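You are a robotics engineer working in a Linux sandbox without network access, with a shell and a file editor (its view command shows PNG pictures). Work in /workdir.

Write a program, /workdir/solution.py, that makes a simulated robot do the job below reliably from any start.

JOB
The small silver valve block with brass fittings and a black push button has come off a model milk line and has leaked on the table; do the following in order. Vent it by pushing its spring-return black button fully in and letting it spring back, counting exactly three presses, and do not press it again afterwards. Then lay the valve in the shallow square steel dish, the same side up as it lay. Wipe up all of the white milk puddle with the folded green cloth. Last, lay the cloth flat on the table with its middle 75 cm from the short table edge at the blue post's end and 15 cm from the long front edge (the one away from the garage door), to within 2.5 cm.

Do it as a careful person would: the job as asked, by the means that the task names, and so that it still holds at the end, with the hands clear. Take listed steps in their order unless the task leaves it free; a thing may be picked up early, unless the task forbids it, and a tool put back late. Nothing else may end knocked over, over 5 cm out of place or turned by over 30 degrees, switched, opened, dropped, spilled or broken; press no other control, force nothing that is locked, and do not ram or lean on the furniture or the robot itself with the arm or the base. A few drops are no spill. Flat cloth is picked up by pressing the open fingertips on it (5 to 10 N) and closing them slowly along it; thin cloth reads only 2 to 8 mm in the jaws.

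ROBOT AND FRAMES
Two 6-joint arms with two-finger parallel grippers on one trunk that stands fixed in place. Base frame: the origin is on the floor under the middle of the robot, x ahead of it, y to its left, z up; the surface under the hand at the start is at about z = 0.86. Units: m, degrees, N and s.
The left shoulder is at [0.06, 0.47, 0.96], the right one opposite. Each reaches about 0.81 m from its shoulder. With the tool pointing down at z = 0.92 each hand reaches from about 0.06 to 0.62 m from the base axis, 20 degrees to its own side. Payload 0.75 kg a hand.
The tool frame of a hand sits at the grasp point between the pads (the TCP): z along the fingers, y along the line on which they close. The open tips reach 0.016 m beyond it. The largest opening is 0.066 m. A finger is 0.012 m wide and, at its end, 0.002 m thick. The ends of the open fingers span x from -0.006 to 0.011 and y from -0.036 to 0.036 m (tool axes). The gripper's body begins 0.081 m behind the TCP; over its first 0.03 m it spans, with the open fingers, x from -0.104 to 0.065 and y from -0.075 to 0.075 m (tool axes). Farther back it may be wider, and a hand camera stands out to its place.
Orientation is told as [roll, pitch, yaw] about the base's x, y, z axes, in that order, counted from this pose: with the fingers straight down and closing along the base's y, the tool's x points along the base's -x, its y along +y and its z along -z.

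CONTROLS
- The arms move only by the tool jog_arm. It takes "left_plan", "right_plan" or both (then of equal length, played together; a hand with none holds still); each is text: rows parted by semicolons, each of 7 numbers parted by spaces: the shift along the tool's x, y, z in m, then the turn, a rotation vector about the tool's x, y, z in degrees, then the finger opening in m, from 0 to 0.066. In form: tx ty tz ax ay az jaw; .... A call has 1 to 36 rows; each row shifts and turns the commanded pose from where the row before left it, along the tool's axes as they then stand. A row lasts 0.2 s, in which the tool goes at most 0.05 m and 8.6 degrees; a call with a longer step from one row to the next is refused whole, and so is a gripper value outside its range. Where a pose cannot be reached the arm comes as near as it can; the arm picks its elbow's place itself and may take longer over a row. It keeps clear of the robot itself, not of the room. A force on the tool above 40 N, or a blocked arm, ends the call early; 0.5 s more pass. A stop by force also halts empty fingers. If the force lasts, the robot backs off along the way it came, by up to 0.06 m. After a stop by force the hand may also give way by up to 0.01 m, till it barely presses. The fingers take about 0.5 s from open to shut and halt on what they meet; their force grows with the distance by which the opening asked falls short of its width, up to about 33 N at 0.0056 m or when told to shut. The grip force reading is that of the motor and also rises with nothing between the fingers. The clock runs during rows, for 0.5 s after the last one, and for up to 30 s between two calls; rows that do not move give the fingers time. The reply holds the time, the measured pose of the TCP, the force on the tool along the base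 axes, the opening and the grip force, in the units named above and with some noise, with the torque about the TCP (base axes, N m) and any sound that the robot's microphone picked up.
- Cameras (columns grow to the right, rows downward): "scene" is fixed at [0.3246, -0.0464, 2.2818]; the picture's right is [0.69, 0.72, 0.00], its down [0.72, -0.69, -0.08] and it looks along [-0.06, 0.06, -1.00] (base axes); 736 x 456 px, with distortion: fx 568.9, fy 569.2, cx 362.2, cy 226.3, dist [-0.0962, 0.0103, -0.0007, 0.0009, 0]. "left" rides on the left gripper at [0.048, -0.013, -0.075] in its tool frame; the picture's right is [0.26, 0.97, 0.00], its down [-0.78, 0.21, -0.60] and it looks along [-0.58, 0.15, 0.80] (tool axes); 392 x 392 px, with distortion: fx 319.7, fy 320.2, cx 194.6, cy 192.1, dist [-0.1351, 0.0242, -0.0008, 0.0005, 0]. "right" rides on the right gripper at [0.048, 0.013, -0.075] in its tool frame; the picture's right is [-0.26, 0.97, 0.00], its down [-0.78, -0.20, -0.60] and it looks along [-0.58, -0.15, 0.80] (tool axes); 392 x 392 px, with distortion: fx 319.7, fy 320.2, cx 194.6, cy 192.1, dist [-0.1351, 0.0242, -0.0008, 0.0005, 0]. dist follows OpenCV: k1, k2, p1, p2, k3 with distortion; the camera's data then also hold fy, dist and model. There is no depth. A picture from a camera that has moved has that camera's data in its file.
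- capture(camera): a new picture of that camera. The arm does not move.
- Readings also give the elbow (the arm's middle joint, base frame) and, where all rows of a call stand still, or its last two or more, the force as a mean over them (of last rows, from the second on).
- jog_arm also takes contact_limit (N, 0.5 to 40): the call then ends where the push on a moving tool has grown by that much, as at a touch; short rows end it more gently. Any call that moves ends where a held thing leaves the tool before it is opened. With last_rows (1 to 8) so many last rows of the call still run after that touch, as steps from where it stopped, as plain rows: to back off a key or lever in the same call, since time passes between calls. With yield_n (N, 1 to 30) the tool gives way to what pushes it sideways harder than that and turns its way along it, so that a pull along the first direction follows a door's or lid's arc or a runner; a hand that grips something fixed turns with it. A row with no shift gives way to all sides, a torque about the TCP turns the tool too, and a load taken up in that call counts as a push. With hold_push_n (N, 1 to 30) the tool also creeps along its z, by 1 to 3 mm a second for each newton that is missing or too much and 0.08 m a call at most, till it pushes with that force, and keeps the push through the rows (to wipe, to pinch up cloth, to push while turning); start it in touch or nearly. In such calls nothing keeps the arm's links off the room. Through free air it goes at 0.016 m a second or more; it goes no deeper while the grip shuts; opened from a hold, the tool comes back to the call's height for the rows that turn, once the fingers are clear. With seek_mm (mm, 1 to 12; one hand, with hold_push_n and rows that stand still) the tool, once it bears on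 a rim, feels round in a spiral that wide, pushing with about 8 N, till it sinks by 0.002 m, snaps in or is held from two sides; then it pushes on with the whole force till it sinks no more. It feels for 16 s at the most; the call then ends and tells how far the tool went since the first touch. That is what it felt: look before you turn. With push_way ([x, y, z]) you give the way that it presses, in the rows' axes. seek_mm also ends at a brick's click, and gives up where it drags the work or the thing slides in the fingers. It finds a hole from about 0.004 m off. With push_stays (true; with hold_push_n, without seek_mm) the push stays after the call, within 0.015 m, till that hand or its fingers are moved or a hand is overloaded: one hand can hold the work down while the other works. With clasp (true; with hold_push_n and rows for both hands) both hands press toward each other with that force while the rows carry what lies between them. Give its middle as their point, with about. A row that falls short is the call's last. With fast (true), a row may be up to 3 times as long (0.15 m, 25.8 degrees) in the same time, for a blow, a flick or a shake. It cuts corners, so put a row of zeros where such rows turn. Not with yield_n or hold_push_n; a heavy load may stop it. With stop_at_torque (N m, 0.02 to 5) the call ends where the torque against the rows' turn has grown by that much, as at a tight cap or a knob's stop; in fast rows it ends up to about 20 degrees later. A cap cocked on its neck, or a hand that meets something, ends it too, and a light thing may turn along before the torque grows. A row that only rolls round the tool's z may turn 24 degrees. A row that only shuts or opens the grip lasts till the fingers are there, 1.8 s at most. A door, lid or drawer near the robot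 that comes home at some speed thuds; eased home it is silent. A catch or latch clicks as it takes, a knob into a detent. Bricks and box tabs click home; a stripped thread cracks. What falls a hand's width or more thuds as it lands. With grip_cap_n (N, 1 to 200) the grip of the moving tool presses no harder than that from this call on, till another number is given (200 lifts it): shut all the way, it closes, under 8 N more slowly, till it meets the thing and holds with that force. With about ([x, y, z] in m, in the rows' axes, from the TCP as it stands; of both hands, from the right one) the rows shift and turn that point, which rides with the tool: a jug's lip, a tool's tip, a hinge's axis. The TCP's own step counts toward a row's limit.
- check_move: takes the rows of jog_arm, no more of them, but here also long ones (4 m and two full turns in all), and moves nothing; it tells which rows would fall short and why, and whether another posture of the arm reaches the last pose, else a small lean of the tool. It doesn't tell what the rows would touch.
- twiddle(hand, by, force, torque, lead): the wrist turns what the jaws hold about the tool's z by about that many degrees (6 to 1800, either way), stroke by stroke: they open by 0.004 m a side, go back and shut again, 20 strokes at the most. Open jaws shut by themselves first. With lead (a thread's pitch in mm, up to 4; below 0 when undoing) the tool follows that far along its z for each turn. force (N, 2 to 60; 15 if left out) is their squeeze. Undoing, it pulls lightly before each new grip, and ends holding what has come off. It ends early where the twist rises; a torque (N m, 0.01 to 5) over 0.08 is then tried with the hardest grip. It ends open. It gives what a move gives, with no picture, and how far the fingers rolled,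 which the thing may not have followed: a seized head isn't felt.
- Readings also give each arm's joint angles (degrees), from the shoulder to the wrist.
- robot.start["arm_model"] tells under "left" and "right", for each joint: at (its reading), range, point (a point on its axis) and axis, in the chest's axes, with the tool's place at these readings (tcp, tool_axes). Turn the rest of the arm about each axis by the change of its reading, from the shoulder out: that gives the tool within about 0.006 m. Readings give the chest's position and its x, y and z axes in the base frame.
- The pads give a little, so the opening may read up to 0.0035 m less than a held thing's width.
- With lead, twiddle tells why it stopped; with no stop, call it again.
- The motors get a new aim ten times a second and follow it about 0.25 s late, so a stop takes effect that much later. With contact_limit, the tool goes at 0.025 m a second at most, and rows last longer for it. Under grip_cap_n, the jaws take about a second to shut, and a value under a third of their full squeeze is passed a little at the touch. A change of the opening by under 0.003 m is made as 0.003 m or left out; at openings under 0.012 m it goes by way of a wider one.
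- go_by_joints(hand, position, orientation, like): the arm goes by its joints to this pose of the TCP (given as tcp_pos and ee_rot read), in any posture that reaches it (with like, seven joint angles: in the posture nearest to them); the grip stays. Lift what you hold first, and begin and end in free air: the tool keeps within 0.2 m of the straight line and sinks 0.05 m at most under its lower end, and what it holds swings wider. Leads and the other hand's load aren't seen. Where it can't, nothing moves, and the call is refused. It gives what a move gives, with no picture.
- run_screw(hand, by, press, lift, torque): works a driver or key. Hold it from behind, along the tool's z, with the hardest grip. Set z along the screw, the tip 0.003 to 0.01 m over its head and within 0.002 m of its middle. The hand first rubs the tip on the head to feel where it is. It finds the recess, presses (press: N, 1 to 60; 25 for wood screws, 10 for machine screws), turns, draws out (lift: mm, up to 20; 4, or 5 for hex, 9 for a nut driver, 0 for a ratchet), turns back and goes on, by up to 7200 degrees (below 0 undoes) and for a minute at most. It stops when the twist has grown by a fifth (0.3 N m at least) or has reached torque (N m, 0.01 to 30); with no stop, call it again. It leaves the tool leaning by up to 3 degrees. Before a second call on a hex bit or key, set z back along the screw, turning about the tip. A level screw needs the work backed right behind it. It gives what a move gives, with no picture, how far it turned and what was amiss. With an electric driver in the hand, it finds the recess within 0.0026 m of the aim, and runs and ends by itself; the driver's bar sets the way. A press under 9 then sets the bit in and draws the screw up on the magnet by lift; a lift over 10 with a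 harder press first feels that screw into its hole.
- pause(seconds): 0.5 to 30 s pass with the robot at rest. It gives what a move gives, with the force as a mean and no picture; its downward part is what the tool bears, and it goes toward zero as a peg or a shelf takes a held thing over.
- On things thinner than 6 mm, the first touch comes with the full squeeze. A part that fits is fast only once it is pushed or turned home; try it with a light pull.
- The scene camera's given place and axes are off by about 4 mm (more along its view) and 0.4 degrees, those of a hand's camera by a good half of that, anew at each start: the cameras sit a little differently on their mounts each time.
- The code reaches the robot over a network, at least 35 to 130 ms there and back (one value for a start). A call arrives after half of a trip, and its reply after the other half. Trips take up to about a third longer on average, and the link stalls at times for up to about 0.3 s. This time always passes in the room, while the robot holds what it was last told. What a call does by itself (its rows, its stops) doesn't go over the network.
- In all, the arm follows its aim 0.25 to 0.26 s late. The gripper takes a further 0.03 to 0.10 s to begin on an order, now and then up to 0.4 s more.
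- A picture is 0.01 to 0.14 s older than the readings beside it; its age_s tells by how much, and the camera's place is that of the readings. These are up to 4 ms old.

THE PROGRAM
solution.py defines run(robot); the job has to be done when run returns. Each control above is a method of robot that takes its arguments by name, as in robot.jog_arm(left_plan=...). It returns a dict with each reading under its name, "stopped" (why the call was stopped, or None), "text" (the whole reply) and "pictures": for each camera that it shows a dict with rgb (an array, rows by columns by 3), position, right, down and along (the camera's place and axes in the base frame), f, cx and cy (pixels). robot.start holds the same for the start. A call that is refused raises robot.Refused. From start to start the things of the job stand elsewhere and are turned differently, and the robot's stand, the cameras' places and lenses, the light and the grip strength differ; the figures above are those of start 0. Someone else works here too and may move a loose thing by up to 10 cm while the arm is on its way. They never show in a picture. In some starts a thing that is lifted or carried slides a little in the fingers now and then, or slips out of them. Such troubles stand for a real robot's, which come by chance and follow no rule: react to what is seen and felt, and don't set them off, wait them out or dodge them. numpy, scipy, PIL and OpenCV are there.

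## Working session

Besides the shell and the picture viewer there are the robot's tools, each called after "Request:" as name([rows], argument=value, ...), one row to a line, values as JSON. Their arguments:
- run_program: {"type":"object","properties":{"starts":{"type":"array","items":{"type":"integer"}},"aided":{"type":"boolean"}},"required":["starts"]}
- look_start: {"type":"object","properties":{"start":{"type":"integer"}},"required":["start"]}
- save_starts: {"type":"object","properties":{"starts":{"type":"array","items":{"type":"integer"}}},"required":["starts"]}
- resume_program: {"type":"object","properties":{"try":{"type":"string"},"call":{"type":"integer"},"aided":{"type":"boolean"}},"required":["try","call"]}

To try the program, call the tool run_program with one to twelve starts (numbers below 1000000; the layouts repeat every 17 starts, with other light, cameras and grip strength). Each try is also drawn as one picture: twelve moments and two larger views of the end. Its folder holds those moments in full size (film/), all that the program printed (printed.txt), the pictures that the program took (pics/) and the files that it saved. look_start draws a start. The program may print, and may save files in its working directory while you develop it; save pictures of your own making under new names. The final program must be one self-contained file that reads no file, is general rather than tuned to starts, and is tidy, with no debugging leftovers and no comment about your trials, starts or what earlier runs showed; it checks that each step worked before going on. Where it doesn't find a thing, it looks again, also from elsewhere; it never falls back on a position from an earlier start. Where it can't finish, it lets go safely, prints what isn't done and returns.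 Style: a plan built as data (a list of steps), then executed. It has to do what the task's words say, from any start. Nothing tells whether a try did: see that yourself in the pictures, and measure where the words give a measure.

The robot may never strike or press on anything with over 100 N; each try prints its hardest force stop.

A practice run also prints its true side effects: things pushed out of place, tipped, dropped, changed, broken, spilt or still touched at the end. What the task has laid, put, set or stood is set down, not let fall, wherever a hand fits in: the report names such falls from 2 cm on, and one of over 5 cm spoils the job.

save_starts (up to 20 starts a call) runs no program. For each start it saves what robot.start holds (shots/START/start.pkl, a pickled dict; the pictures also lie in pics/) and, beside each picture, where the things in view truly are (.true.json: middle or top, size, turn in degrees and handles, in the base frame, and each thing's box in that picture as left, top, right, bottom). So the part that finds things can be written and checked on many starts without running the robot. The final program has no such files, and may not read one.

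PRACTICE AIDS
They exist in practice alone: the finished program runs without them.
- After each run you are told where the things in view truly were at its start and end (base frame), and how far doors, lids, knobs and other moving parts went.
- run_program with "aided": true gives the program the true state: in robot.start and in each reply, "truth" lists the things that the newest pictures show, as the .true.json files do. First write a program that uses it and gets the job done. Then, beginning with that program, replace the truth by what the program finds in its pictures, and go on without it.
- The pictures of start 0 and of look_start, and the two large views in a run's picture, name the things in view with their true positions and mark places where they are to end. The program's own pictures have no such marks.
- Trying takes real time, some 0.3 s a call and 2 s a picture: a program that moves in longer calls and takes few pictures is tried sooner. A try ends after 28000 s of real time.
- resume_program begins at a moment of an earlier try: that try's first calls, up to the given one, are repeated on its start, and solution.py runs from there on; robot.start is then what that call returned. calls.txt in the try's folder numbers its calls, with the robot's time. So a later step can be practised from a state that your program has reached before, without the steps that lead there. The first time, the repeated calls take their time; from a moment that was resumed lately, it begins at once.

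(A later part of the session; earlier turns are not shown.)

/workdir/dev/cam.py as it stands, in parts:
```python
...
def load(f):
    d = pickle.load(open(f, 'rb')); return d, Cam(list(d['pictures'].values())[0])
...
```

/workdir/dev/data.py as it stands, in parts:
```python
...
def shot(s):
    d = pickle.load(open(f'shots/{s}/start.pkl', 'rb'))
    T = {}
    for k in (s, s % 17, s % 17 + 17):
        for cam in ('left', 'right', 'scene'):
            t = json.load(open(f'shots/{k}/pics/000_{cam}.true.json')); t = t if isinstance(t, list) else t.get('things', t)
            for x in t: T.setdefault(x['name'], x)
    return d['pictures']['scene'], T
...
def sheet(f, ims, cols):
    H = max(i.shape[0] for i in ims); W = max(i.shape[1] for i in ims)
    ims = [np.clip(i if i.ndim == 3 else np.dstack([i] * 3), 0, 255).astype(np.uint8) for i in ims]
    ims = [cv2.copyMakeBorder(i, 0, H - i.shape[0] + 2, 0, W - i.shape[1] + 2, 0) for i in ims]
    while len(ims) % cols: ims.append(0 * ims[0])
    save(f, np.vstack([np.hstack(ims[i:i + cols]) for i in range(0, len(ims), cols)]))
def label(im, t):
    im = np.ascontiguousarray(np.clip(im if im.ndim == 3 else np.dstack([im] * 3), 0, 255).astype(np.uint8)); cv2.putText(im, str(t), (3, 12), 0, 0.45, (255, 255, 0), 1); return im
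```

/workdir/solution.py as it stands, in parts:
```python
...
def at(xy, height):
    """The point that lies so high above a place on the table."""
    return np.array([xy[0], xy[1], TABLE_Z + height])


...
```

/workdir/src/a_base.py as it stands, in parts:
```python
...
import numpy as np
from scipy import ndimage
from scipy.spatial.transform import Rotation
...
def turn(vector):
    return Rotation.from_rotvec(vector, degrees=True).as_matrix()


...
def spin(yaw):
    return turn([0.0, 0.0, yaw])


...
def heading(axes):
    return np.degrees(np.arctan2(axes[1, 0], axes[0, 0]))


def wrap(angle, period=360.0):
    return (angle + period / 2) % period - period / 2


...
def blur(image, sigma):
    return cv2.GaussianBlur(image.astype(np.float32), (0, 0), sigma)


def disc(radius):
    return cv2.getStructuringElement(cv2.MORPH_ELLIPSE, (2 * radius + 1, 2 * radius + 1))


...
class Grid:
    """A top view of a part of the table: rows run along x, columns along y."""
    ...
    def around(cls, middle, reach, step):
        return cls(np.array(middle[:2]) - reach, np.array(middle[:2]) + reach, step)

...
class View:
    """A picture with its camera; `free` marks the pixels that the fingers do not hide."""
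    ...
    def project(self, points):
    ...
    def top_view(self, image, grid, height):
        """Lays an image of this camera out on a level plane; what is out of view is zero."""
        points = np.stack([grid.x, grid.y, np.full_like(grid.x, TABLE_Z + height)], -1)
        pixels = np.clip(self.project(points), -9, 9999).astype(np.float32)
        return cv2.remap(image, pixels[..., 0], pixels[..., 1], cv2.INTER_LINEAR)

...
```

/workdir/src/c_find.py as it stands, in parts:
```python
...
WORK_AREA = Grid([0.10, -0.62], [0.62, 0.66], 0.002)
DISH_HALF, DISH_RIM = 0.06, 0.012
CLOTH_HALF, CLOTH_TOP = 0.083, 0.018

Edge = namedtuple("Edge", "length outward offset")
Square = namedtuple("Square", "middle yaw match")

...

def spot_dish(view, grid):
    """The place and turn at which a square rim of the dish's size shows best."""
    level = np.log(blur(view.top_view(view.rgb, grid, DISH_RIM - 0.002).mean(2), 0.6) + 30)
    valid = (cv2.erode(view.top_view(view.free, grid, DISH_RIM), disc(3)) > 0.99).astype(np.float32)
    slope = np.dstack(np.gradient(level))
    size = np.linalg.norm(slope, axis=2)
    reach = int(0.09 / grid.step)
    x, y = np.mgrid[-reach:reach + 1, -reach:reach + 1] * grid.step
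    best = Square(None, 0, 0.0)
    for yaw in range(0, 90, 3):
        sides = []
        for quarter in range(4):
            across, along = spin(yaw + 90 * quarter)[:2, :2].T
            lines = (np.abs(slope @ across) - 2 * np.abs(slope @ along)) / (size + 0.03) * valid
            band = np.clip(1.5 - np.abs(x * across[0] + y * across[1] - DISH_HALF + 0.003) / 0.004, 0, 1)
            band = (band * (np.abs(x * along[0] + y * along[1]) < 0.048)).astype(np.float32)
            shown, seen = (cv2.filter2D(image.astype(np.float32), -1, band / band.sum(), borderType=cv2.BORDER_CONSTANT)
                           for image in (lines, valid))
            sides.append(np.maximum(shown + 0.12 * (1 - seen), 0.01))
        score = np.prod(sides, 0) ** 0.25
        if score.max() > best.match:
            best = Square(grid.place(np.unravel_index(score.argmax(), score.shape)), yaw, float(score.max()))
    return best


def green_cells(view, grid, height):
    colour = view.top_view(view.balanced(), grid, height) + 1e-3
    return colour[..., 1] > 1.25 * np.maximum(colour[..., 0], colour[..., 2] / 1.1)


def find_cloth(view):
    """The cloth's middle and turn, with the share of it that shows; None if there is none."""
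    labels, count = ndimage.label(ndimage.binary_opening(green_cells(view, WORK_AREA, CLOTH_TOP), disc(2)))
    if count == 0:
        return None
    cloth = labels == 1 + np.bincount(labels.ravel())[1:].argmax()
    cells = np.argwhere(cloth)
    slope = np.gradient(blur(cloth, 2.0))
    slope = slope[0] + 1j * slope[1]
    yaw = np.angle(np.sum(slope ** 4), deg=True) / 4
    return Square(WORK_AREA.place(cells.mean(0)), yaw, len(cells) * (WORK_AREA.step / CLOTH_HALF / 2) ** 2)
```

View /tmp/a.png

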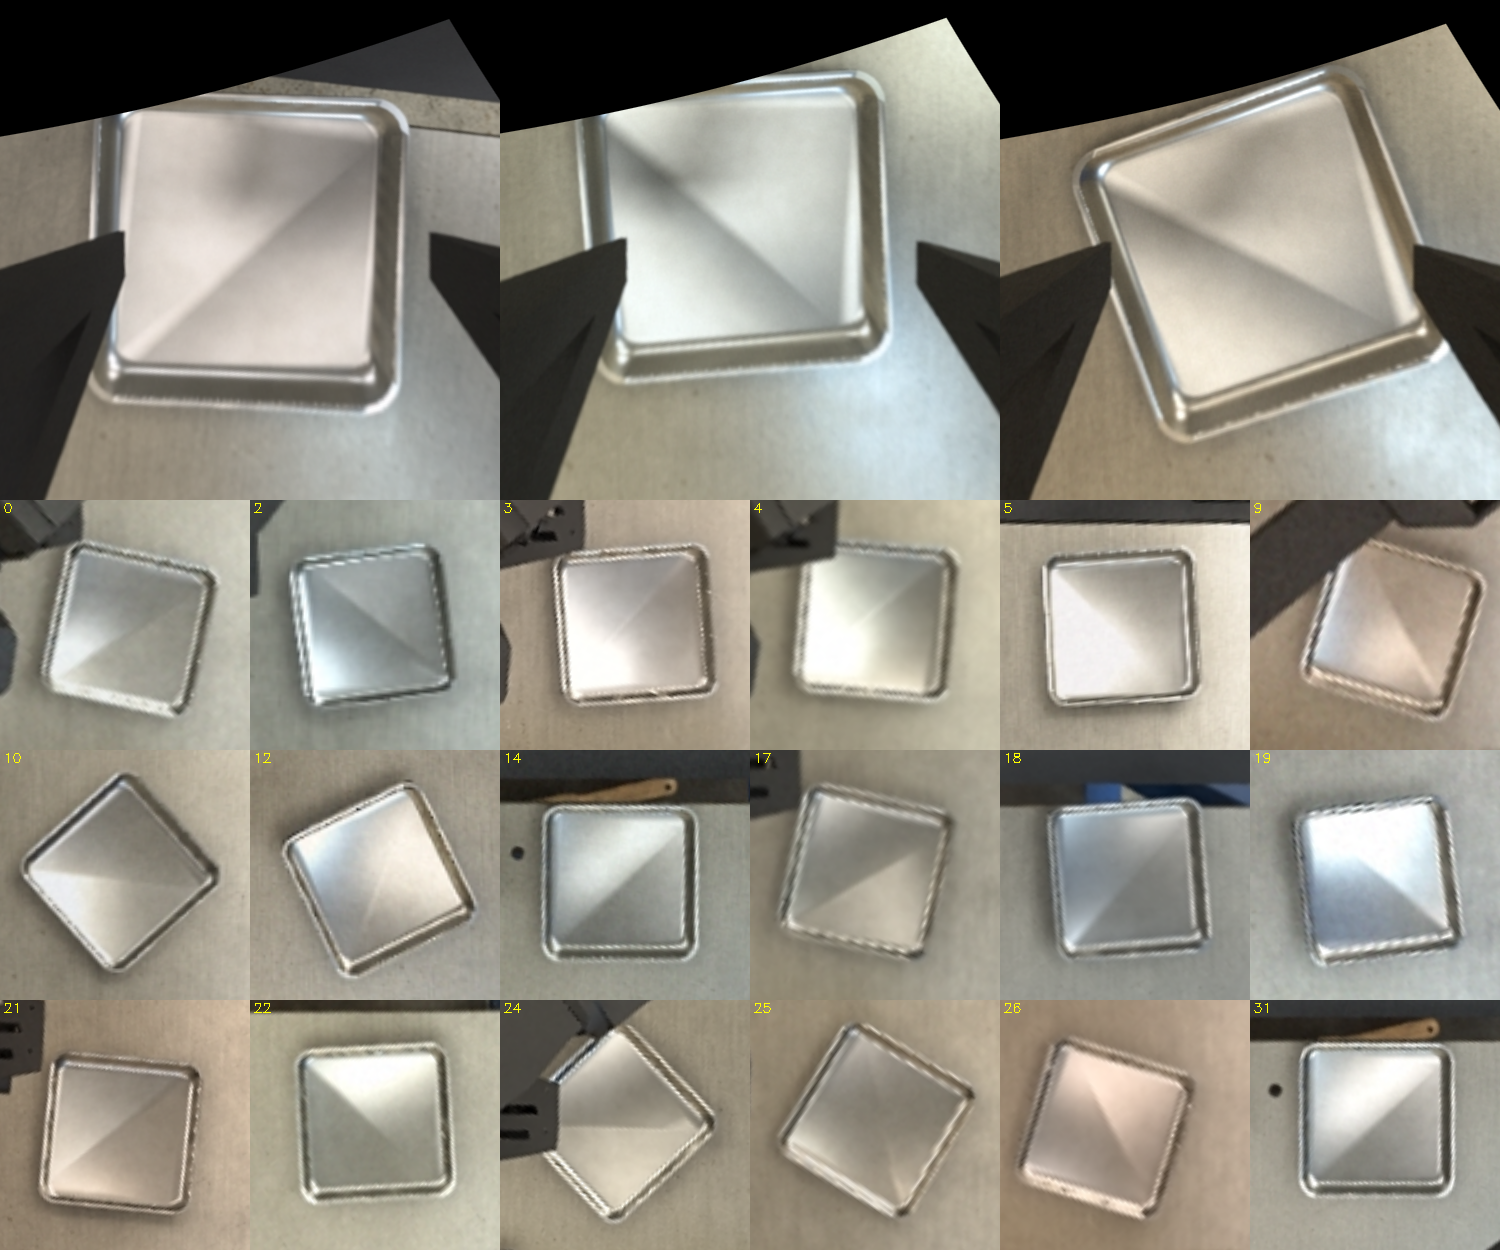

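```bash
cd /workdir && cat > /tmp/t.py <<'E'
import sys,time; sys.path.insert(0,'dev')
from data import *
for f in 'a_base b_valve c_find'.split(): exec(open(f'src/{f}.py').read())
ims=[]
def add(s,p):
    T=shot(s)[1]; st=T['table front strip']['top']; fr=st[0]-0.135; ed=st[1]+0.79
    v=View(p); g=Grid([fr+0.08,ed-0.74],[fr+0.29,ed-0.52],0.0016)
    t=v.top_view(v.rgb,g,0)
    if np.median(t[50:85,50:85].mean(2))<0.6*np.percentile(t.mean(2),90) or np.median(t[50:85,50:85])<90: return
    L=np.log(blur(t,1.0)+8); b=L[...,2]-L[...,0]; l=L.mean(2); m=l>np.percentile(l,90)-0.5
    ims.extend([label(t,s),128+1000*(b-np.median(b[m])),128+400*(l-np.median(l[m]))])
for s in range(37): add(s,shot(s)[0])
for s in (18,22,6): add(s,pickle.load(open(f'runs/010_start{s}/s01_scene.pkl','rb'))['pictures']['scene'])
sheet('/tmp/a.png',ims,12)
E
python3 /tmp/t.py; grep -h left runs/010_start*/moves.txt | sed 's/.*pos/pos/; s/ w .*//' | awk 'NR%7==0' | head -40
```

```text
pos [299.9  75.9 930.3] [-0.1  0.4 90. ] lag [ 0.   1.9 -5.6] [0.7 0.3 0.1] F [ 1.  -2.8  6.4]
pos [323.  106.4 928.5] [   0.3    0.1 -179.8] lag [-0.6 -0.9 -4.8] [0.3 0.2 0. ] F [-2.5  5.2  3.4]
pos [294.  138.5 881.4] [   0.    -0.9 -107.9] lag [ 1.3 -1.5 -2.1] [0.1 0.1 0.1] F [-7.9 10.1 -0.5]
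pos [293.3 135.  881.1] [  -2.    -1.4 -107.5] lag [ 1.7 -0.8 -1.6] [-0.2  0.3  0.2] F [-8.8 10.7 -0.2]
pos [291.9 129.8 882.6] [  -1.8   -1.9 -107.9] lag [ 1.6 -1.1 -2.3] [0.2 0.2 0.2] F [-4.9  5.9  1.4]
pos [274.3  70.2 936.8] [   2.3   -3.3 -107.3] lag [ 0.8 -2.9 -1.7] [-0.2  0.2 -0.2] F [-7.2 15.6 -1.8]
pos [280.4  67.8 884.4] [   2.7   -0.8 -107.3] lag [-1.6  1.5 -5.7] [ 0.4  0.6 -0. ] F [ 2.  -3.4  5.9]
pos [283.4  73.6 880. ] [   1.2    0.6 -105.8] lag [-0.4  0.6  5.1] [-0.7 -0.1  0.2] F [  6.3 -11.9  -0.1]
pos [283.7  73.3 886.3] [   2.     0.1 -106.4] lag [ 0.3 -1.5 12.3] [-1.7 -0.8 -0.1] F [  9.4 -16.   -2.7]
pos [284.6  77.  885.1] [   1.9    0.1 -105.2] lag [ 1.   0.  11.1] [-1.3 -0.3  0.2] F [  6.8 -13.2  -2.8]
pos [ 301.2  500.1 1116.7] [ 0.8 -0.2 70.1] lag [-1.2 -0.1  3.3] [-0.5 -0.7 -0.1] F [ 3.9  1.4 -1.2]
pos [402.1  94.  927.5] [-0.1  0.5 89.9] lag [ 0.6 -1.2  6.4] [-1.2  0.3  0.3] F [ 4.6 -7.   4.5]
pos [417.9 155.9 905.4] [  -4.3   -4.2 -126.9] lag [ 0.4 -2.5 22. ] [-2.6 -1.1  0.5] F [ 16.  -12.9  -1.2]
pos [414.9 150.7 878.8] [  -3.    -5.4 -126.5] lag [-0.4 -3.3  2.8] [-1.   0.6  0.2] F [-10.9   8.2   2.6]
pos [413.  151.1 879.5] [  -2.9   -5.6 -126.4] lag [-13.6 -10.4   1.7] [-1.4  2.1 -1.6] F [20.7 -8.5 11.2]
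pos [405.7 142.3 879.5] [  -2.9   -6.2 -128.1] lag [11.5  5.3 -0.5] [-0.5 -0.4  1.8] F [-17.7   5.9   9.6]
pos [413.9 151.6 879.5] [  -3.2   -5.3 -126.2] lag [-7.9 -3.4  0.6] [-0.8  1.6 -0.5] F [ 15.4 -11.5  11.8]
pos [410.5 143.  879.2] [  -2.7   -5.7 -126.9] lag [-1.  -5.1  0.6] [-1.2  0.3 -0.4] F [-9.1  7.5  9.9]
pos [406.2 143.4 879.6] [  -3.1   -5.8 -126.6] lag [ 2.5 -5.7  2.7] [-1.3 -0.  -0.3] F [-16.3  14.4   4.8]
pos [373.9  97.6 928. ] [  -2.1   -5.7 -126.9] lag [-0.4 -5.5 12.2] [-2.   0.2  0.4] F [-12.   13.7  -4.5]
pos [367.2  97.3 884.2] [  -3.4   -5.7 -126.5] lag [-1.1 -3.7  6. ] [-1.3  0.5 -0.2] F [-5.3  6.   1.3]
pos [371.7 101.5 885. ] [  -3.7   -5.8 -126.8] lag [ 1.5 -4.5 10.8] [-1.9 -0.2  0.2] F [-12.6  12.4  -2.6]
pos [372.2 105.5 881.3] [  -4.1   -5.8 -126.2] lag [ 0.2 -6.5 23.1] [-2.8 -1.1 -0.2] F [ 4.1 -3.1 -5. ]
pos [374.6 102.4 881.8] [  -2.9   -5.8 -126.3] lag [ 0.6 -5.4 23.8] [-2.6 -1.   0. ] F [  9.8 -10.   -5.1]
pos [375.8 105.5 882.5] [  -3.3   -5.8 -126.4] lag [ 0.2 -6.6 22.9] [-2.7 -1.  -0.1] F [ 4.1 -3.5 -4.1]
pos [374.1 103.5 915. ] [  -3.9   -5.7 -126.6] lag [ 1.3 -4.8 27.3] [-3.2 -1.4 -0.1] F [ 1.5 -0.4 -8.6]
pos [432.   47.  907.8] [ 1.6 -1.2 89.9] lag [ 2.2  2.5 15.3] [-1.  -1.4  0.1] F [ 22.6 -25.    2.1]
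pos [458.7  74.6 927.4] [   0.5    0.3 -179.5] lag [ 1.   1.4 -2.5] [ 0.4 -0.2 -0.1] F [-3.7  3.   1.8]
pos [401.5  66.5 881.4] [ 4.4 -0.2  1.5] lag [ 2.2  2.2 -3. ] [0.4 0.1 0.1] F [-14.4  18.4  -1.2]
pos [405.6  65.5 881.1] [ 4.3 -0.2  1.5] lag [ 1.   1.8 -2.4] [ 0.1 -0.1 -0. ] F [-8.5 11.2  0.3]
pos [409.2  66.7 880.7] [ 4.1 -0.3  1.5] lag [ 0.6  2.5 -4.7] [0.6 0.1 0.3] F [-7.5  8.9 -0.1]
pos [411.4  64.9 880.8] [ 4.  -0.1  1.6] lag [ 2.7  2.2 -0.3] [ 0.3  0.1 -0. ] F [-13.6  15.5  -1.7]
pos [412.4  65.6 877.1] [ 4.2 -0.2  1.5] lag [0.4 1.3 6.4] [-0.3 -0.5  0.2] F [ 15.5 -17.5   4.7]
pos [467.6  62.6 921.3] [ 3.6 -0.7  1.3] lag [11.4 -1.2 -2.5] [0.8 0.1 0.4] F [ 5.3 -5.6  1.2]
pos [467.5  60.6 934.2] [ 2.5 -1.6  1.6] lag [ 25.1 -14.5  -9.8] [2.  0.5 0.4] F [-5.3  6.8  0.2]
pos [468.8  63.3 890.2] [ 3.5 -1.1  1.7] lag [ 24.9 -10.8 -17.7] [2.7 1.5 0.5] F [-21.7  21.6  -3.1]
pos [469.5  63.4 881.7] [ 4.  -0.5  1.3] lag [ 24.2 -10.8 -17.9] [2.8 1.5 0.7] F [-20.4  20.9  -3.2]
pos [464.   64.1 884. ] [ 3.7 -0.5  1.6] lag [ 26.7 -15.2   0.1] [1.8 0.2 0.5] F [-6.7  6.3 -6. ]
pos [463.3  65.3 882.6] [4.4 0.  1.5] lag [ 25.4 -12.4 -12.2] [2.5 0.8 0.4] F [-15.7  14.8  -4.6]
pos [462.8  61.5 891.6] [ 3.2 -1.1  1.4] lag [ 25.9 -11.8 -19.8] [2.9 1.5 0.6] F [-5.3  4.6  2. ]
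```

View /tmp/a.png

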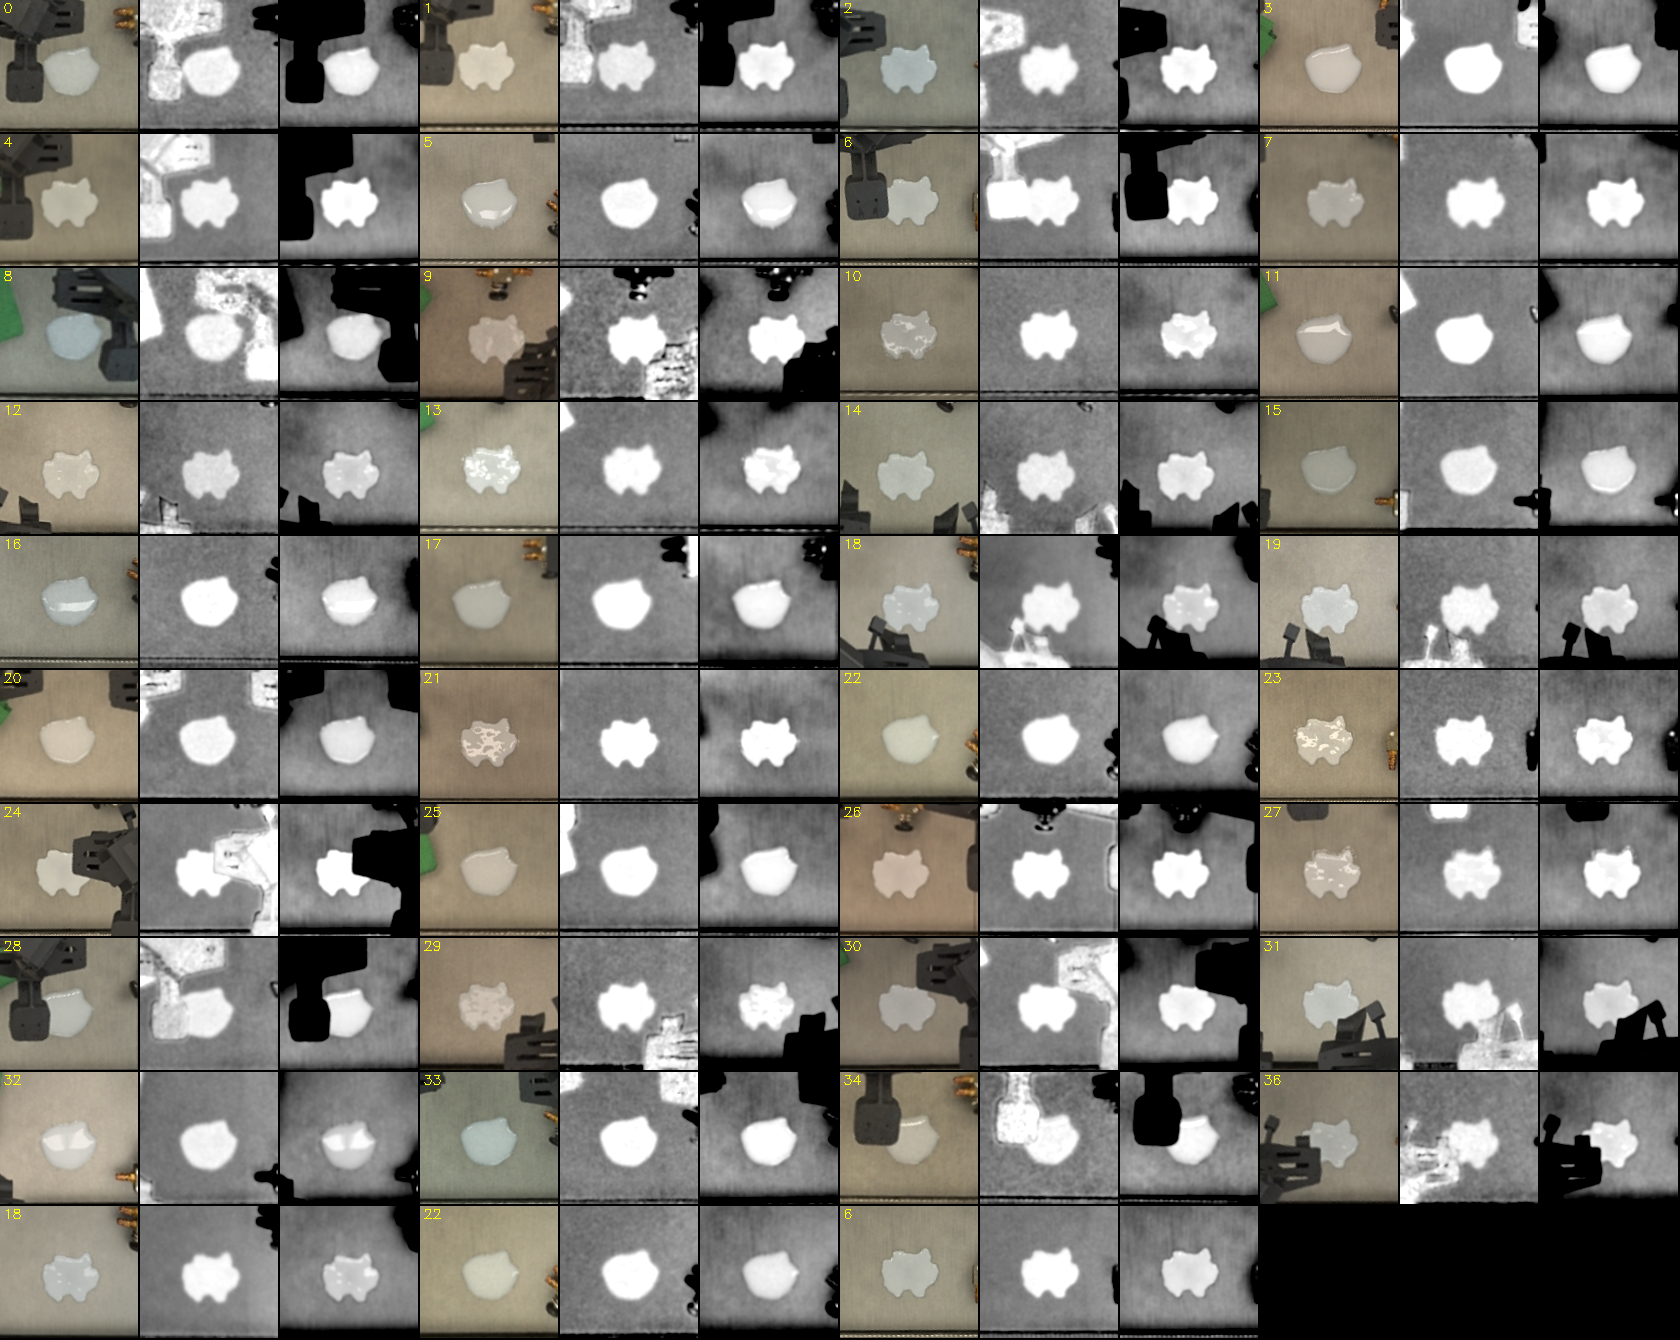

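```bash
cd /workdir && cat > /tmp/t.py <<'E'
import sys,time; sys.path.insert(0,'dev')
from data import *
for s in (0,6):
    d=pickle.load(open(f'shots/{s}/start.pkl','rb'))
    for side in ('left','right')[:2-s//6]: print(side,d['arm_model'][side])
print([k for k in d])
E
python3 /tmp/t.py; grep -h left runs/010_start6/moves.txt | tail -30 | awk 'NR%8==0';  grep -h left runs/010_start6/moves.txt | sed -n '40p;60p'
```

```text
left {'at': [49.11, 0.28, 0.0, 76.66, 0.08, 103.75, 49.11], 'range': [[-175.0, 175.0], [-104.0, 70.0], [0.0, 0.0], [2.0, 178.0], [-175.0, 175.0], [-105.0, 126.0], [-175.0, 175.0]], 'point': [[0.06, 0.47, -0.048], [0.06, 0.47, 0.0], [0.06, 0.47, 0.0], [0.0999, 0.4239, 0.2997], [0.2275, 0.2766, 0.3449], [0.2912, 0.2029, 0.3675], [0.2903, 0.2038, 0.2627]], 'axis': [[0.0, 0.0, -1.0], [0.756, 0.6545, 0.0], [0.0, 0.0, 0.0], [0.756, 0.6545, 0.0], [-0.6376, 0.7365, -0.2259], [0.7562, 0.6543, -0.0014], [0.009, -0.0083, 0.9999]], 'slides': [False, False, False, False, False, False, False], 'tcp': [0.2895, 0.2046, 0.1677], 'tool_axes': [[-1.0, -0.0004, 0.0082], [-0.0003, 1.0, 0.0083], [-0.0082, 0.0083, -0.9999]]}
right {'at': [62.6, 29.94, 0.0, 51.1, -0.02, 99.78, 62.52], 'range': [[-175.0, 175.0], [-104.0, 70.0], [0.0, 0.0], [2.0, 178.0], [-175.0, 175.0], [-105.0, 126.0], [-175.0, 175.0]], 'point': [[0.06, -0.47, -0.0481], [0.06, -0.47, 0.0], [0.06, -0.47, 0.0], [0.1527, -0.2913, 0.2302], [0.2436, -0.1159, 0.2614], [0.2891, -0.0282, 0.277], [0.2884, -0.0295, 0.1723]], 'axis': [[0.0, 0.0, 1.0], [-0.8878, 0.4603, 0.0], [0.0, 0.0, 0.0], [-0.8878, 0.4603, 0.0], [0.4546, 0.8769, 0.1558], [-0.8878, 0.4603, -0.0004], [-0.0062, -0.0128, -0.9999]], 'slides': [False, False, False, False, False, False, False], 'tcp': [0.2879, -0.0307, 0.0773], 'tool_axes': [[-1.0, -0.0005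, 0.0054], [-0.0006, 0.9999, -0.0128], [-0.0054, -0.0128, -0.9999]]}
left {'at': [60.45, 17.44, 0.0, 62.06, -0.02, 101.32, 60.35], 'range': [[-175.0, 175.0], [-104.0, 70.0], [0.0, 0.0], [2.0, 178.0], [-175.0, 175.0], [-105.0, 126.0], [-175.0, 175.0]], 'point': [[0.06, 0.47, -0.048], [0.06, 0.47, 0.0], [0.06, 0.47, 0.0], [0.1324, 0.3424, 0.2684], [0.2294, 0.1713, 0.3048], [0.2778, 0.0857, 0.323], [0.2771, 0.0871, 0.2183]], 'axis': [[0.0, 0.0, -1.0], [0.8699, 0.4932, 0.0], [0.0, 0.0, 0.0], [0.8699, 0.4932, 0.0], [-0.4849, 0.8554, -0.1822], [0.8699, 0.4932, 0.0004], [0.0067, -0.0127, 0.9999]], 'slides': [False, False, False, False, False, False, False], 'tcp': [0.2766, 0.0883, 0.1233], 'tool_axes': [[-1.0, 0.0008, 0.0059], [0.0009, 0.9999, 0.0127], [-0.0059, 0.0127, -0.9999]]}
['stopped', 'text', 't', 'left_tcp_pos', 'left_ee_rot', 'left_contact_force', 'left_moment', 'left_gripper_width', 'left_gripper_force', 'left_joint angles', 'left_elbow', 'right_tcp_pos', 'right_ee_rot', 'right_contact_force', 'right_moment', 'right_gripper_width', 'right_gripper_force', 'right_joint angles', 'right_elbow', 'chest position', 'chest axes', 'pictures', 'arm_model']
left t 193.5 n 2 pos [458.9  64.3 876.9] [ 4.2 -0.2  1.4] lag [ 23.8 -11.6 -11.6] [2.7 1.1 0.5] F [ 21.2 -23.1   5.7] w 0.0524 0.9 q [46.5, 54.8, 0.0, 36.8, -2.9, 91.5, 47.9]
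left t 201.5 n 2 pos [457.  63. 885.] [ 3.8 -0.7  1.7] lag [ 25.7 -15.8  -2.1] [1.4 0.3 0.4] F [ 5.2 -5.1 -1.9] w 0.0519 0.0 q [46.8, 53.6, 0.0, 37.4, -3.0, 91.3, 48.4]
left t 212.8 n 2 pos [451.1  61.7 927.9] [ 3.3 -0.8  1.4] lag [ 26.5 -16.2   1.4] [ 1.4 -0.2  0.4] F [ 24.2 -25.9   3.8] w 0.0519 0.1 q [47.2, 52.3, 0.0, 31.9, -2.8, 97.8, 48.3]
left t 86.3 n 3 pos [411.4  64.5 880.9] [ 4.2 -0.4  1.5] lag [ 0.4  1.8 -1.8] [0.3 0.1 0.2] F [ 5.5 -5.1  5.4] w 0.0519 0.0 q [50.2, 44.1, 0.0, 56.2, -2.9, 82.7, 52.1]
left t 111.0 n 2 pos [467.4  64.6 909.5] [4.4 0.1 1.6] lag [ 25.2 -10.5  13. ] [ 0.2 -0.9  0.7] F [ 13.8 -14.9  -0.3] w 0.0656 0.1 q [45.9, 61.3, 0.0, 17.7, -3.0, 104.3, 46.8]
```

```bash
cd /workdir && python3 - <<'E'
s=open('src/c_find.py').read()
a=s.index('def spot_dish'); b=s.index('def green_cells')
s=s[:a]+'''def spot_dish(view, grid):
    """The place and turn at which a square rim of the dish's size shows best, or None."""
    level = np.log(view.top_view(view.rgb, grid, DISH_RIM - 0.004).mean(2) + 30)
    valid = cv2.erode(view.top_view(view.free, grid, DISH_RIM - 0.004), disc(2)) > 0.99
    bright = np.clip((level - np.percentile(level, 90) + 0.8) / 0.3, 0, 1) * valid + ~valid
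    layers = np.dstack([level, valid, bright]).astype(np.float32)
    size = int(np.hypot(*level.shape))
    half, band, run, side = (round(length / grid.step) for length in (0.055, 0.014, 0.022, 0.09))
    best = Dish(None, None, 0.0)
    for yaw in range(0, 90, 3):
        axes = spin(yaw)[:2, :2]
        corner = np.array(level.shape) / 2 - axes @ [size / 2, size / 2]
        turned = cv2.warpAffine(layers, np.c_[axes[::-1, ::-1], corner[::-1]], (size, size),
                                flags=cv2.INTER_LINEAR | cv2.WARP_INVERSE_MAP)
        seen = cv2.erode(turned[..., 1], disc(1)) > 0.99
        slopes = np.gradient(turned[..., 0]) * seen
        score = ndimage.uniform_filter(turned[..., 2], side)
        for axis in (0, 1):
            across = ndimage.uniform_filter1d(np.tanh(slopes[axis] / 0.05), run, 1 - axis)
            along = ndimage.uniform_filter1d(np.tanh(slopes[1 - axis] / 0.05), run, 1 - axis)
            lines = np.where(seen, np.abs(across) - np.abs(along) - 0.06, 0.1)
            lines = np.maximum(ndimage.uniform_filter(lines, np.roll([band, side], axis)), 0.003)
            score = score * (np.roll(lines, half, axis) * np.roll(lines, -half, axis)) ** 0.25
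        if score.max() > best.match:
            place = grid.place(corner + axes @ np.unravel_index(score.argmax(), score.shape))
            best = Dish(at(place, 0), spin(yaw), float(score.max()))
    return best if best.match > 0.0 else None


def fit_dish(view, guess):
    """Refines a guess in a hand camera's picture, where the walls show darker than floor and rim."""
    level = np.log(view.rgb.mean(2) + 30)
    per_metre = view.focal[0] / np.linalg.norm(guess.origin - view.eye)
    leeway = np.array([0.03, 0.03, 0.008, 5.0, 5.0, 20.0])

    def changed(by):
        return guess.origin + by[:3] * leeway[:3], turn(by[3:] * leeway[3:]) @ guess.axes

    def sample(image, points, by):
        origin, axes = changed(by)
        return ndimage.map_coordinates(image, view.project(origin + points @ axes.T).T[::-1], order=1, mode="nearest").T

    by = np.zeros(6)
    for width in (0.004, 0.002, 0.001):
        image = blur(level, max(0.5, 0.7 * width * per_metre))
        points = np.array([[spin(yaw) @ [half + sign * darker * width, along, height]
                            for half, height, darker in DISH_BORDERS for yaw in (0, 90, 180, 270)
                            for along in np.linspace(-0.044, 0.044, 15)] for sign in (-1, 1)])
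        free = sample(np.pad(view.free[4:-4, 4:-4], 4), points, by).min(0)

        def contrast(trial):
            return np.tanh(np.subtract(*sample(image, points, trial)) / 0.15) @ free

        by = optimize.minimize(lambda trial: trial @ trial - contrast(trial), by, method="Powell",
                               options={"direc": np.diag([0.03, 0.03, 0.2, 0.2, 0.2, 0.05]), "ftol": 1e-3}).x
    return Dish(*changed(by), contrast(by) / (free.sum() + 5))


'''+s[b:]
s=s.replace('DISH_HALF, DISH_RIM = 0.06, 0.012\n','DISH_FLOOR, DISH_RIM, DISH_ROOM = 0.004, 0.012, 0.054\nDISH_BORDERS = [(0.052, 0.003, 1), (0.0575, 0.012, -1)]  # half width, height, the wall\'s side\n')
s=s.replace('Square = namedtuple("Square", "middle yaw match")','Dish = namedtuple("Dish", "origin axes match")\nCloth = namedtuple("Cloth", "middle yaw share")').replace('return Square(','return Cloth(')
s+='''def find_milk(view, grid):
    """Patches that are both bluer and brighter than the table round them, as their places, largest first."""
    colour = np.log(blur(view.top_view(view.rgb, grid, 0), 1.0) + 8)
    valid = cv2.erode(view.top_view(view.free, grid, 0), disc(3)) > 0.99

    def excess(image):
        coarse = ndimage.median_filter(image[::5, ::5], int(0.2 / grid.step / 5))
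        return image - cv2.resize(coarse, image.shape[::-1])

    milk = (excess(colour[..., 2] - colour[..., 0]) > 0.05) & (excess(colour.mean(2)) > 0.07) & valid
    labels, count = ndimage.label(ndimage.binary_opening(milk))
    return sorted((grid.place(np.argwhere(labels == n + 1)) for n in range(count)), key=len, reverse=True)


'''
open('src/c_find.py','w').write(s)
E
cat > /tmp/t.py <<'E'
import sys,time; sys.path.insert(0,'dev')
from data import *
for f in 'a_base b_valve c_find'.split(): exec(open(f'src/{f}.py').read())
ims=[]
def draw(v,d):
    im=cv2.resize(v.rgb,None,fx=1.3,fy=1.3).astype(np.uint8)
    for a,z,_ in DISH_BORDERS:
        P=d.origin+np.array([[a,a,z],[a,-a,z],[-a,-a,z],[-a,a,z],[a,a,z]])@d.axes.T
        P=np.vstack([np.linspace(p,q,12) for p,q in zip(P,P[1:])])
        for u in v.project(P): cv2.circle(im,tuple(int(k) for k in np.round((u+.5)*1.3-.5)),1,(255,0,0),-1)
    return im
for s in (18,22,6):
    d=pickle.load(open(f'runs/010_start{s}/s02_left.pkl','rb')); v=View(d['pictures']['left']); D=shot(s)[1]['square weighing dish']
    v.free=cv2.erode((blur(v.rgb.mean(2),3)>60).astype(np.float32),disc(4))
    t0=time.time(); g=spot_dish(v,Grid.around(D['centre'],0.2,0.002)); t1=time.time(); f=fit_dish(v,g)
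    print(g.origin,g.match,f.origin,Rotation.from_matrix(f.axes).as_euler('xyz',degrees=True),f.match,D['centre'],D['yaw'],t1-t0,time.time()-t1)
    ims.append(draw(v,f))
sheet('/tmp/a.png',ims,3)
L=[(s,shot(s)[0]) for s in range(37)]+[(s,pickle.load(open(f'runs/010_start{s}/s01_scene.pkl','rb'))['pictures']['scene']) for s in (18,22,6)]
for s,p in L:
    T=shot(s)[1]; D=T['square weighing dish']; v=View(p); t0=time.time(); d=spot_dish(v,WORK_AREA); t0=time.time()-t0
    st=T['table front strip']['top']; o=np.array([st[0]-0.135,st[1]+0.79])
    m=find_milk(v,Grid([o[0]+0.01,-0.45],[o[0]+0.28,0.4],0.002))
    m=[x for x in m if np.linalg.norm(x.mean(0)-D['centre'][:2])>0.09]
    print(s,'%.2f'%d.match,((d.origin-D['centre'])[:2]*1000).round(),round(wrap(heading(d.axes)-D['yaw'],90)),[(len(x),(x.mean(0)-o).round(2).tolist()) for x in m[:2]])
print(t0)
E
python3 /tmp/t.py
```

```text
Traceback (most recent call last):
  File "/tmp/t.py", line 15, in <module>
    t0=time.time(); g=spot_dish(v,Grid.around(D['centre'],0.2,0.002)); t1=time.time(); f=fit_dish(v,g)
                                                                                         ~~~~~~~~^^^^^
  File "<string>", line 89, in fit_dish
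NameError: name 'optimize' is not defined
```

View /tmp/a.png

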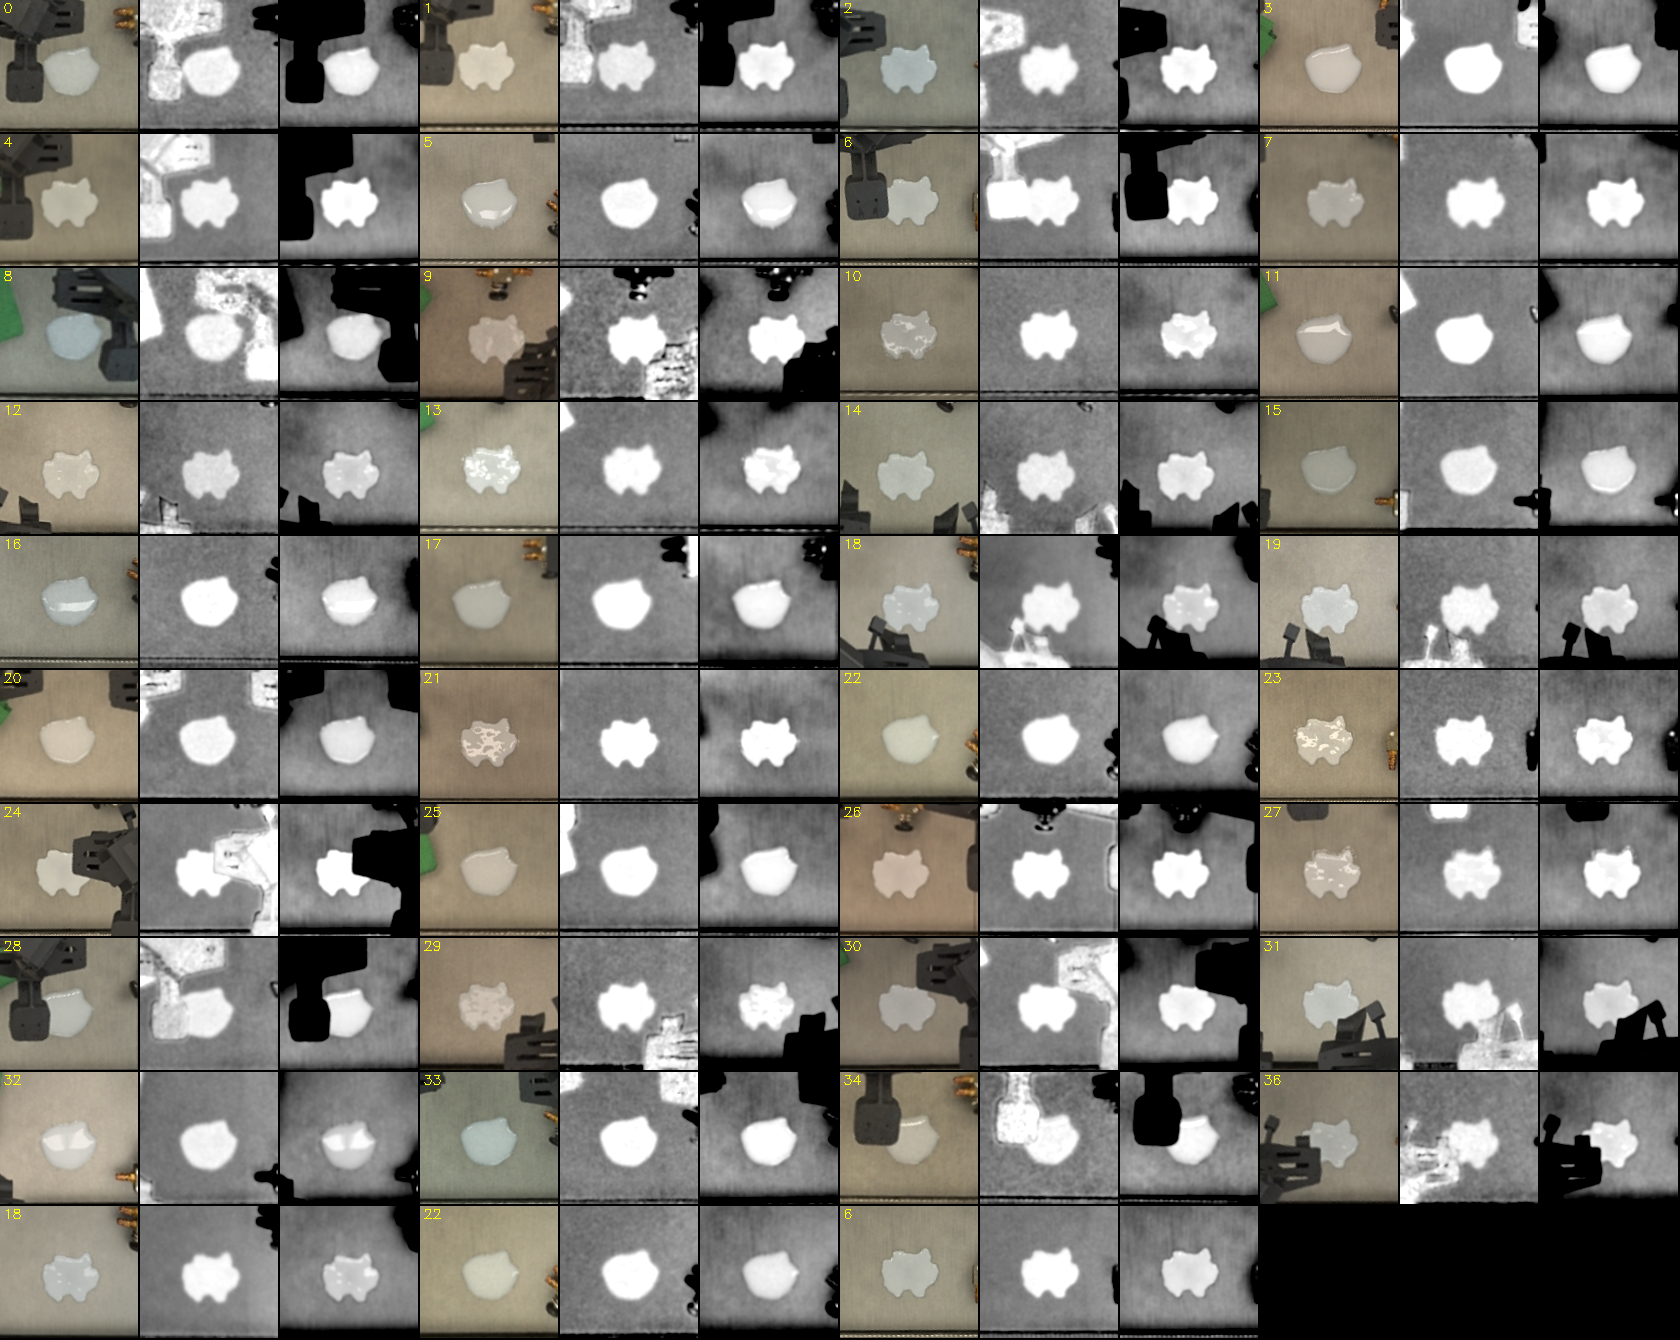

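```bash
cd /workdir && sed -i 's/^from scipy import ndimage/from scipy import ndimage, optimize/' src/a_base.py && python3 /tmp/t.py
```

```text
[0.249  0.2758 0.86  ] 0.40209484100341797 [0.2521 0.2747 0.8622] [ 5.6399 -2.2365 89.1063] 0.4955694 [0.245, 0.276, 0.866] 5.0 0.1243751049041748 0.08244132995605469
[0.2673 0.3505 0.86  ] 0.34547433257102966 [0.2667 0.3511 0.8614] [1.8555 2.2421 3.0369] 0.7643691 [0.277, 0.357, 0.866] -87.0 0.11814546585083008 0.06024336814880371
[0.3515 0.2357 0.86  ] 0.45955467224121094 [0.3531 0.2345 0.8649] [ 3.8611  7.1315 19.0988] 0.49378628 [0.347, 0.23, 0.866] -72.0 0.11247944831848145 0.08736610412597656
0 0.58 [4. 4.] 0 [(1299, [0.19, -0.63])]
1 0.52 [-6. -5.] 1 [(1309, [0.19, -0.64]), (8, [0.2, -0.23])]
2 0.55 [-1.  1.] 2 [(1343, [0.19, -0.63])]
3 0.56 [1. 8.] -1 [(1326, [0.19, -0.62]), (242, [0.17, -0.8])]
4 0.55 [-4.  1.] 0 [(1297, [0.19, -0.63])]
5 0.62 [ 1. -3.] 0 [(1285, [0.19, -0.63])]
6 0.39 [-4.  3.] 0 [(1242, [0.19, -0.63])]
7 0.15 [-123. -125.] 43 [(1381, [0.19, -0.62]), (5, [0.15, -0.86])]
8 0.20 [-5.  9.] 0 [(1253, [0.19, -0.62])]
9 0.54 [-1. 16.] -1 [(1368, [0.19, -0.62]), (17, [0.21, -0.84])]
10 0.65 [-3. -5.] 0 [(1343, [0.19, -0.63]), (14, [0.01, -1.11])]
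11 0.36 [  4. -11.] 1 [(1321, [0.19, -0.64]), (109, [0.1, -0.76])]
12 0.64 [3. 2.] 1 [(1290, [0.2, -0.63]), (8, [0.15, -1.01])]
13 0.32 [1. 6.] -1 [(1368, [0.19, -0.63]), (27, [0.06, -0.76])]
14 0.71 [ 6. -3.] 0 [(1346, [0.2, -0.64]), (15, [0.13, -0.46])]
15 0.23 [-2.  1.] 2 [(1312, [0.19, -0.63]), (8, [0.19, -0.83])]
16 0.15 [11. 11.] -8 [(1288, [0.18, -0.63])]
17 0.52 [-0. -7.] 0 [(1348, [0.19, -0.64]), (112, [0.1, -0.97])]
18 0.56 [3. 3.] -2 [(1316, [0.19, -0.63]), (99, [0.14, -0.9])]
19 0.61 [2. 3.] 2 [(1327, [0.2, -0.63]), (37, [0.08, -0.96])]
20 0.59 [ 2. -6.] -1 [(1279, [0.19, -0.63]), (127, [0.15, -0.75])]
21 0.68 [ 6. -4.] 0 [(1309, [0.2, -0.63])]
22 0.67 [-3. -3.] 0 [(1306, [0.19, -0.63])]
23 0.25 [ 3. -3.] -3 [(1345, [0.19, -0.64])]
24 0.43 [-0. -8.] 1 [(1054, [0.19, -0.65]), (24, [0.05, -0.98])]
25 0.65 [-4. -1.] 0 [(1358, [0.19, -0.63])]
26 0.58 [  1. -14.] -1 [(1359, [0.19, -0.64]), (85, [0.14, -0.79])]
27 0.31 [-1.  5.] 0 [(1354, [0.19, -0.63]), (5, [0.07, -0.41])]
28 0.42 [  9. -12.] 1 [(1072, [0.2, -0.63])]
29 0.30 [-18. -13.] 1 [(1370, [0.19, -0.64]), (121, [0.18, -0.95])]
30 0.34 [-1. -2.] 0 [(1314, [0.19, -0.64]), (490, [0.16, -0.84])]
31 0.75 [-4.  3.] 0 [(1213, [0.18, -0.63])]
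32 0.55 [ 4. -3.] -1 [(1234, [0.2, -0.63])]
33 0.33 [ 5. -0.] 1 [(1330, [0.19, -0.63]), (16, [0.14, -0.78])]
34 0.13 [-129. -277.] 12 [(1081, [0.19, -0.62]), (72, [0.02, -0.65])]
35 0.28 [ 2. 12.] 1 [(867, [0.19, -0.61])]
36 0.13 [211. 111.] 29 [(1067, [0.19, -0.62]), (243, [0.09, -0.91])]
18 0.57 [3. 3.] -2 [(1296, [0.19, -0.63])]
22 0.67 [-3. -3.] 0 [(1304, [0.19, -0.63])]
6 0.69 [-5.  1.] 0 [(1317, [0.19, -0.63])]
0.6200532913208008
```

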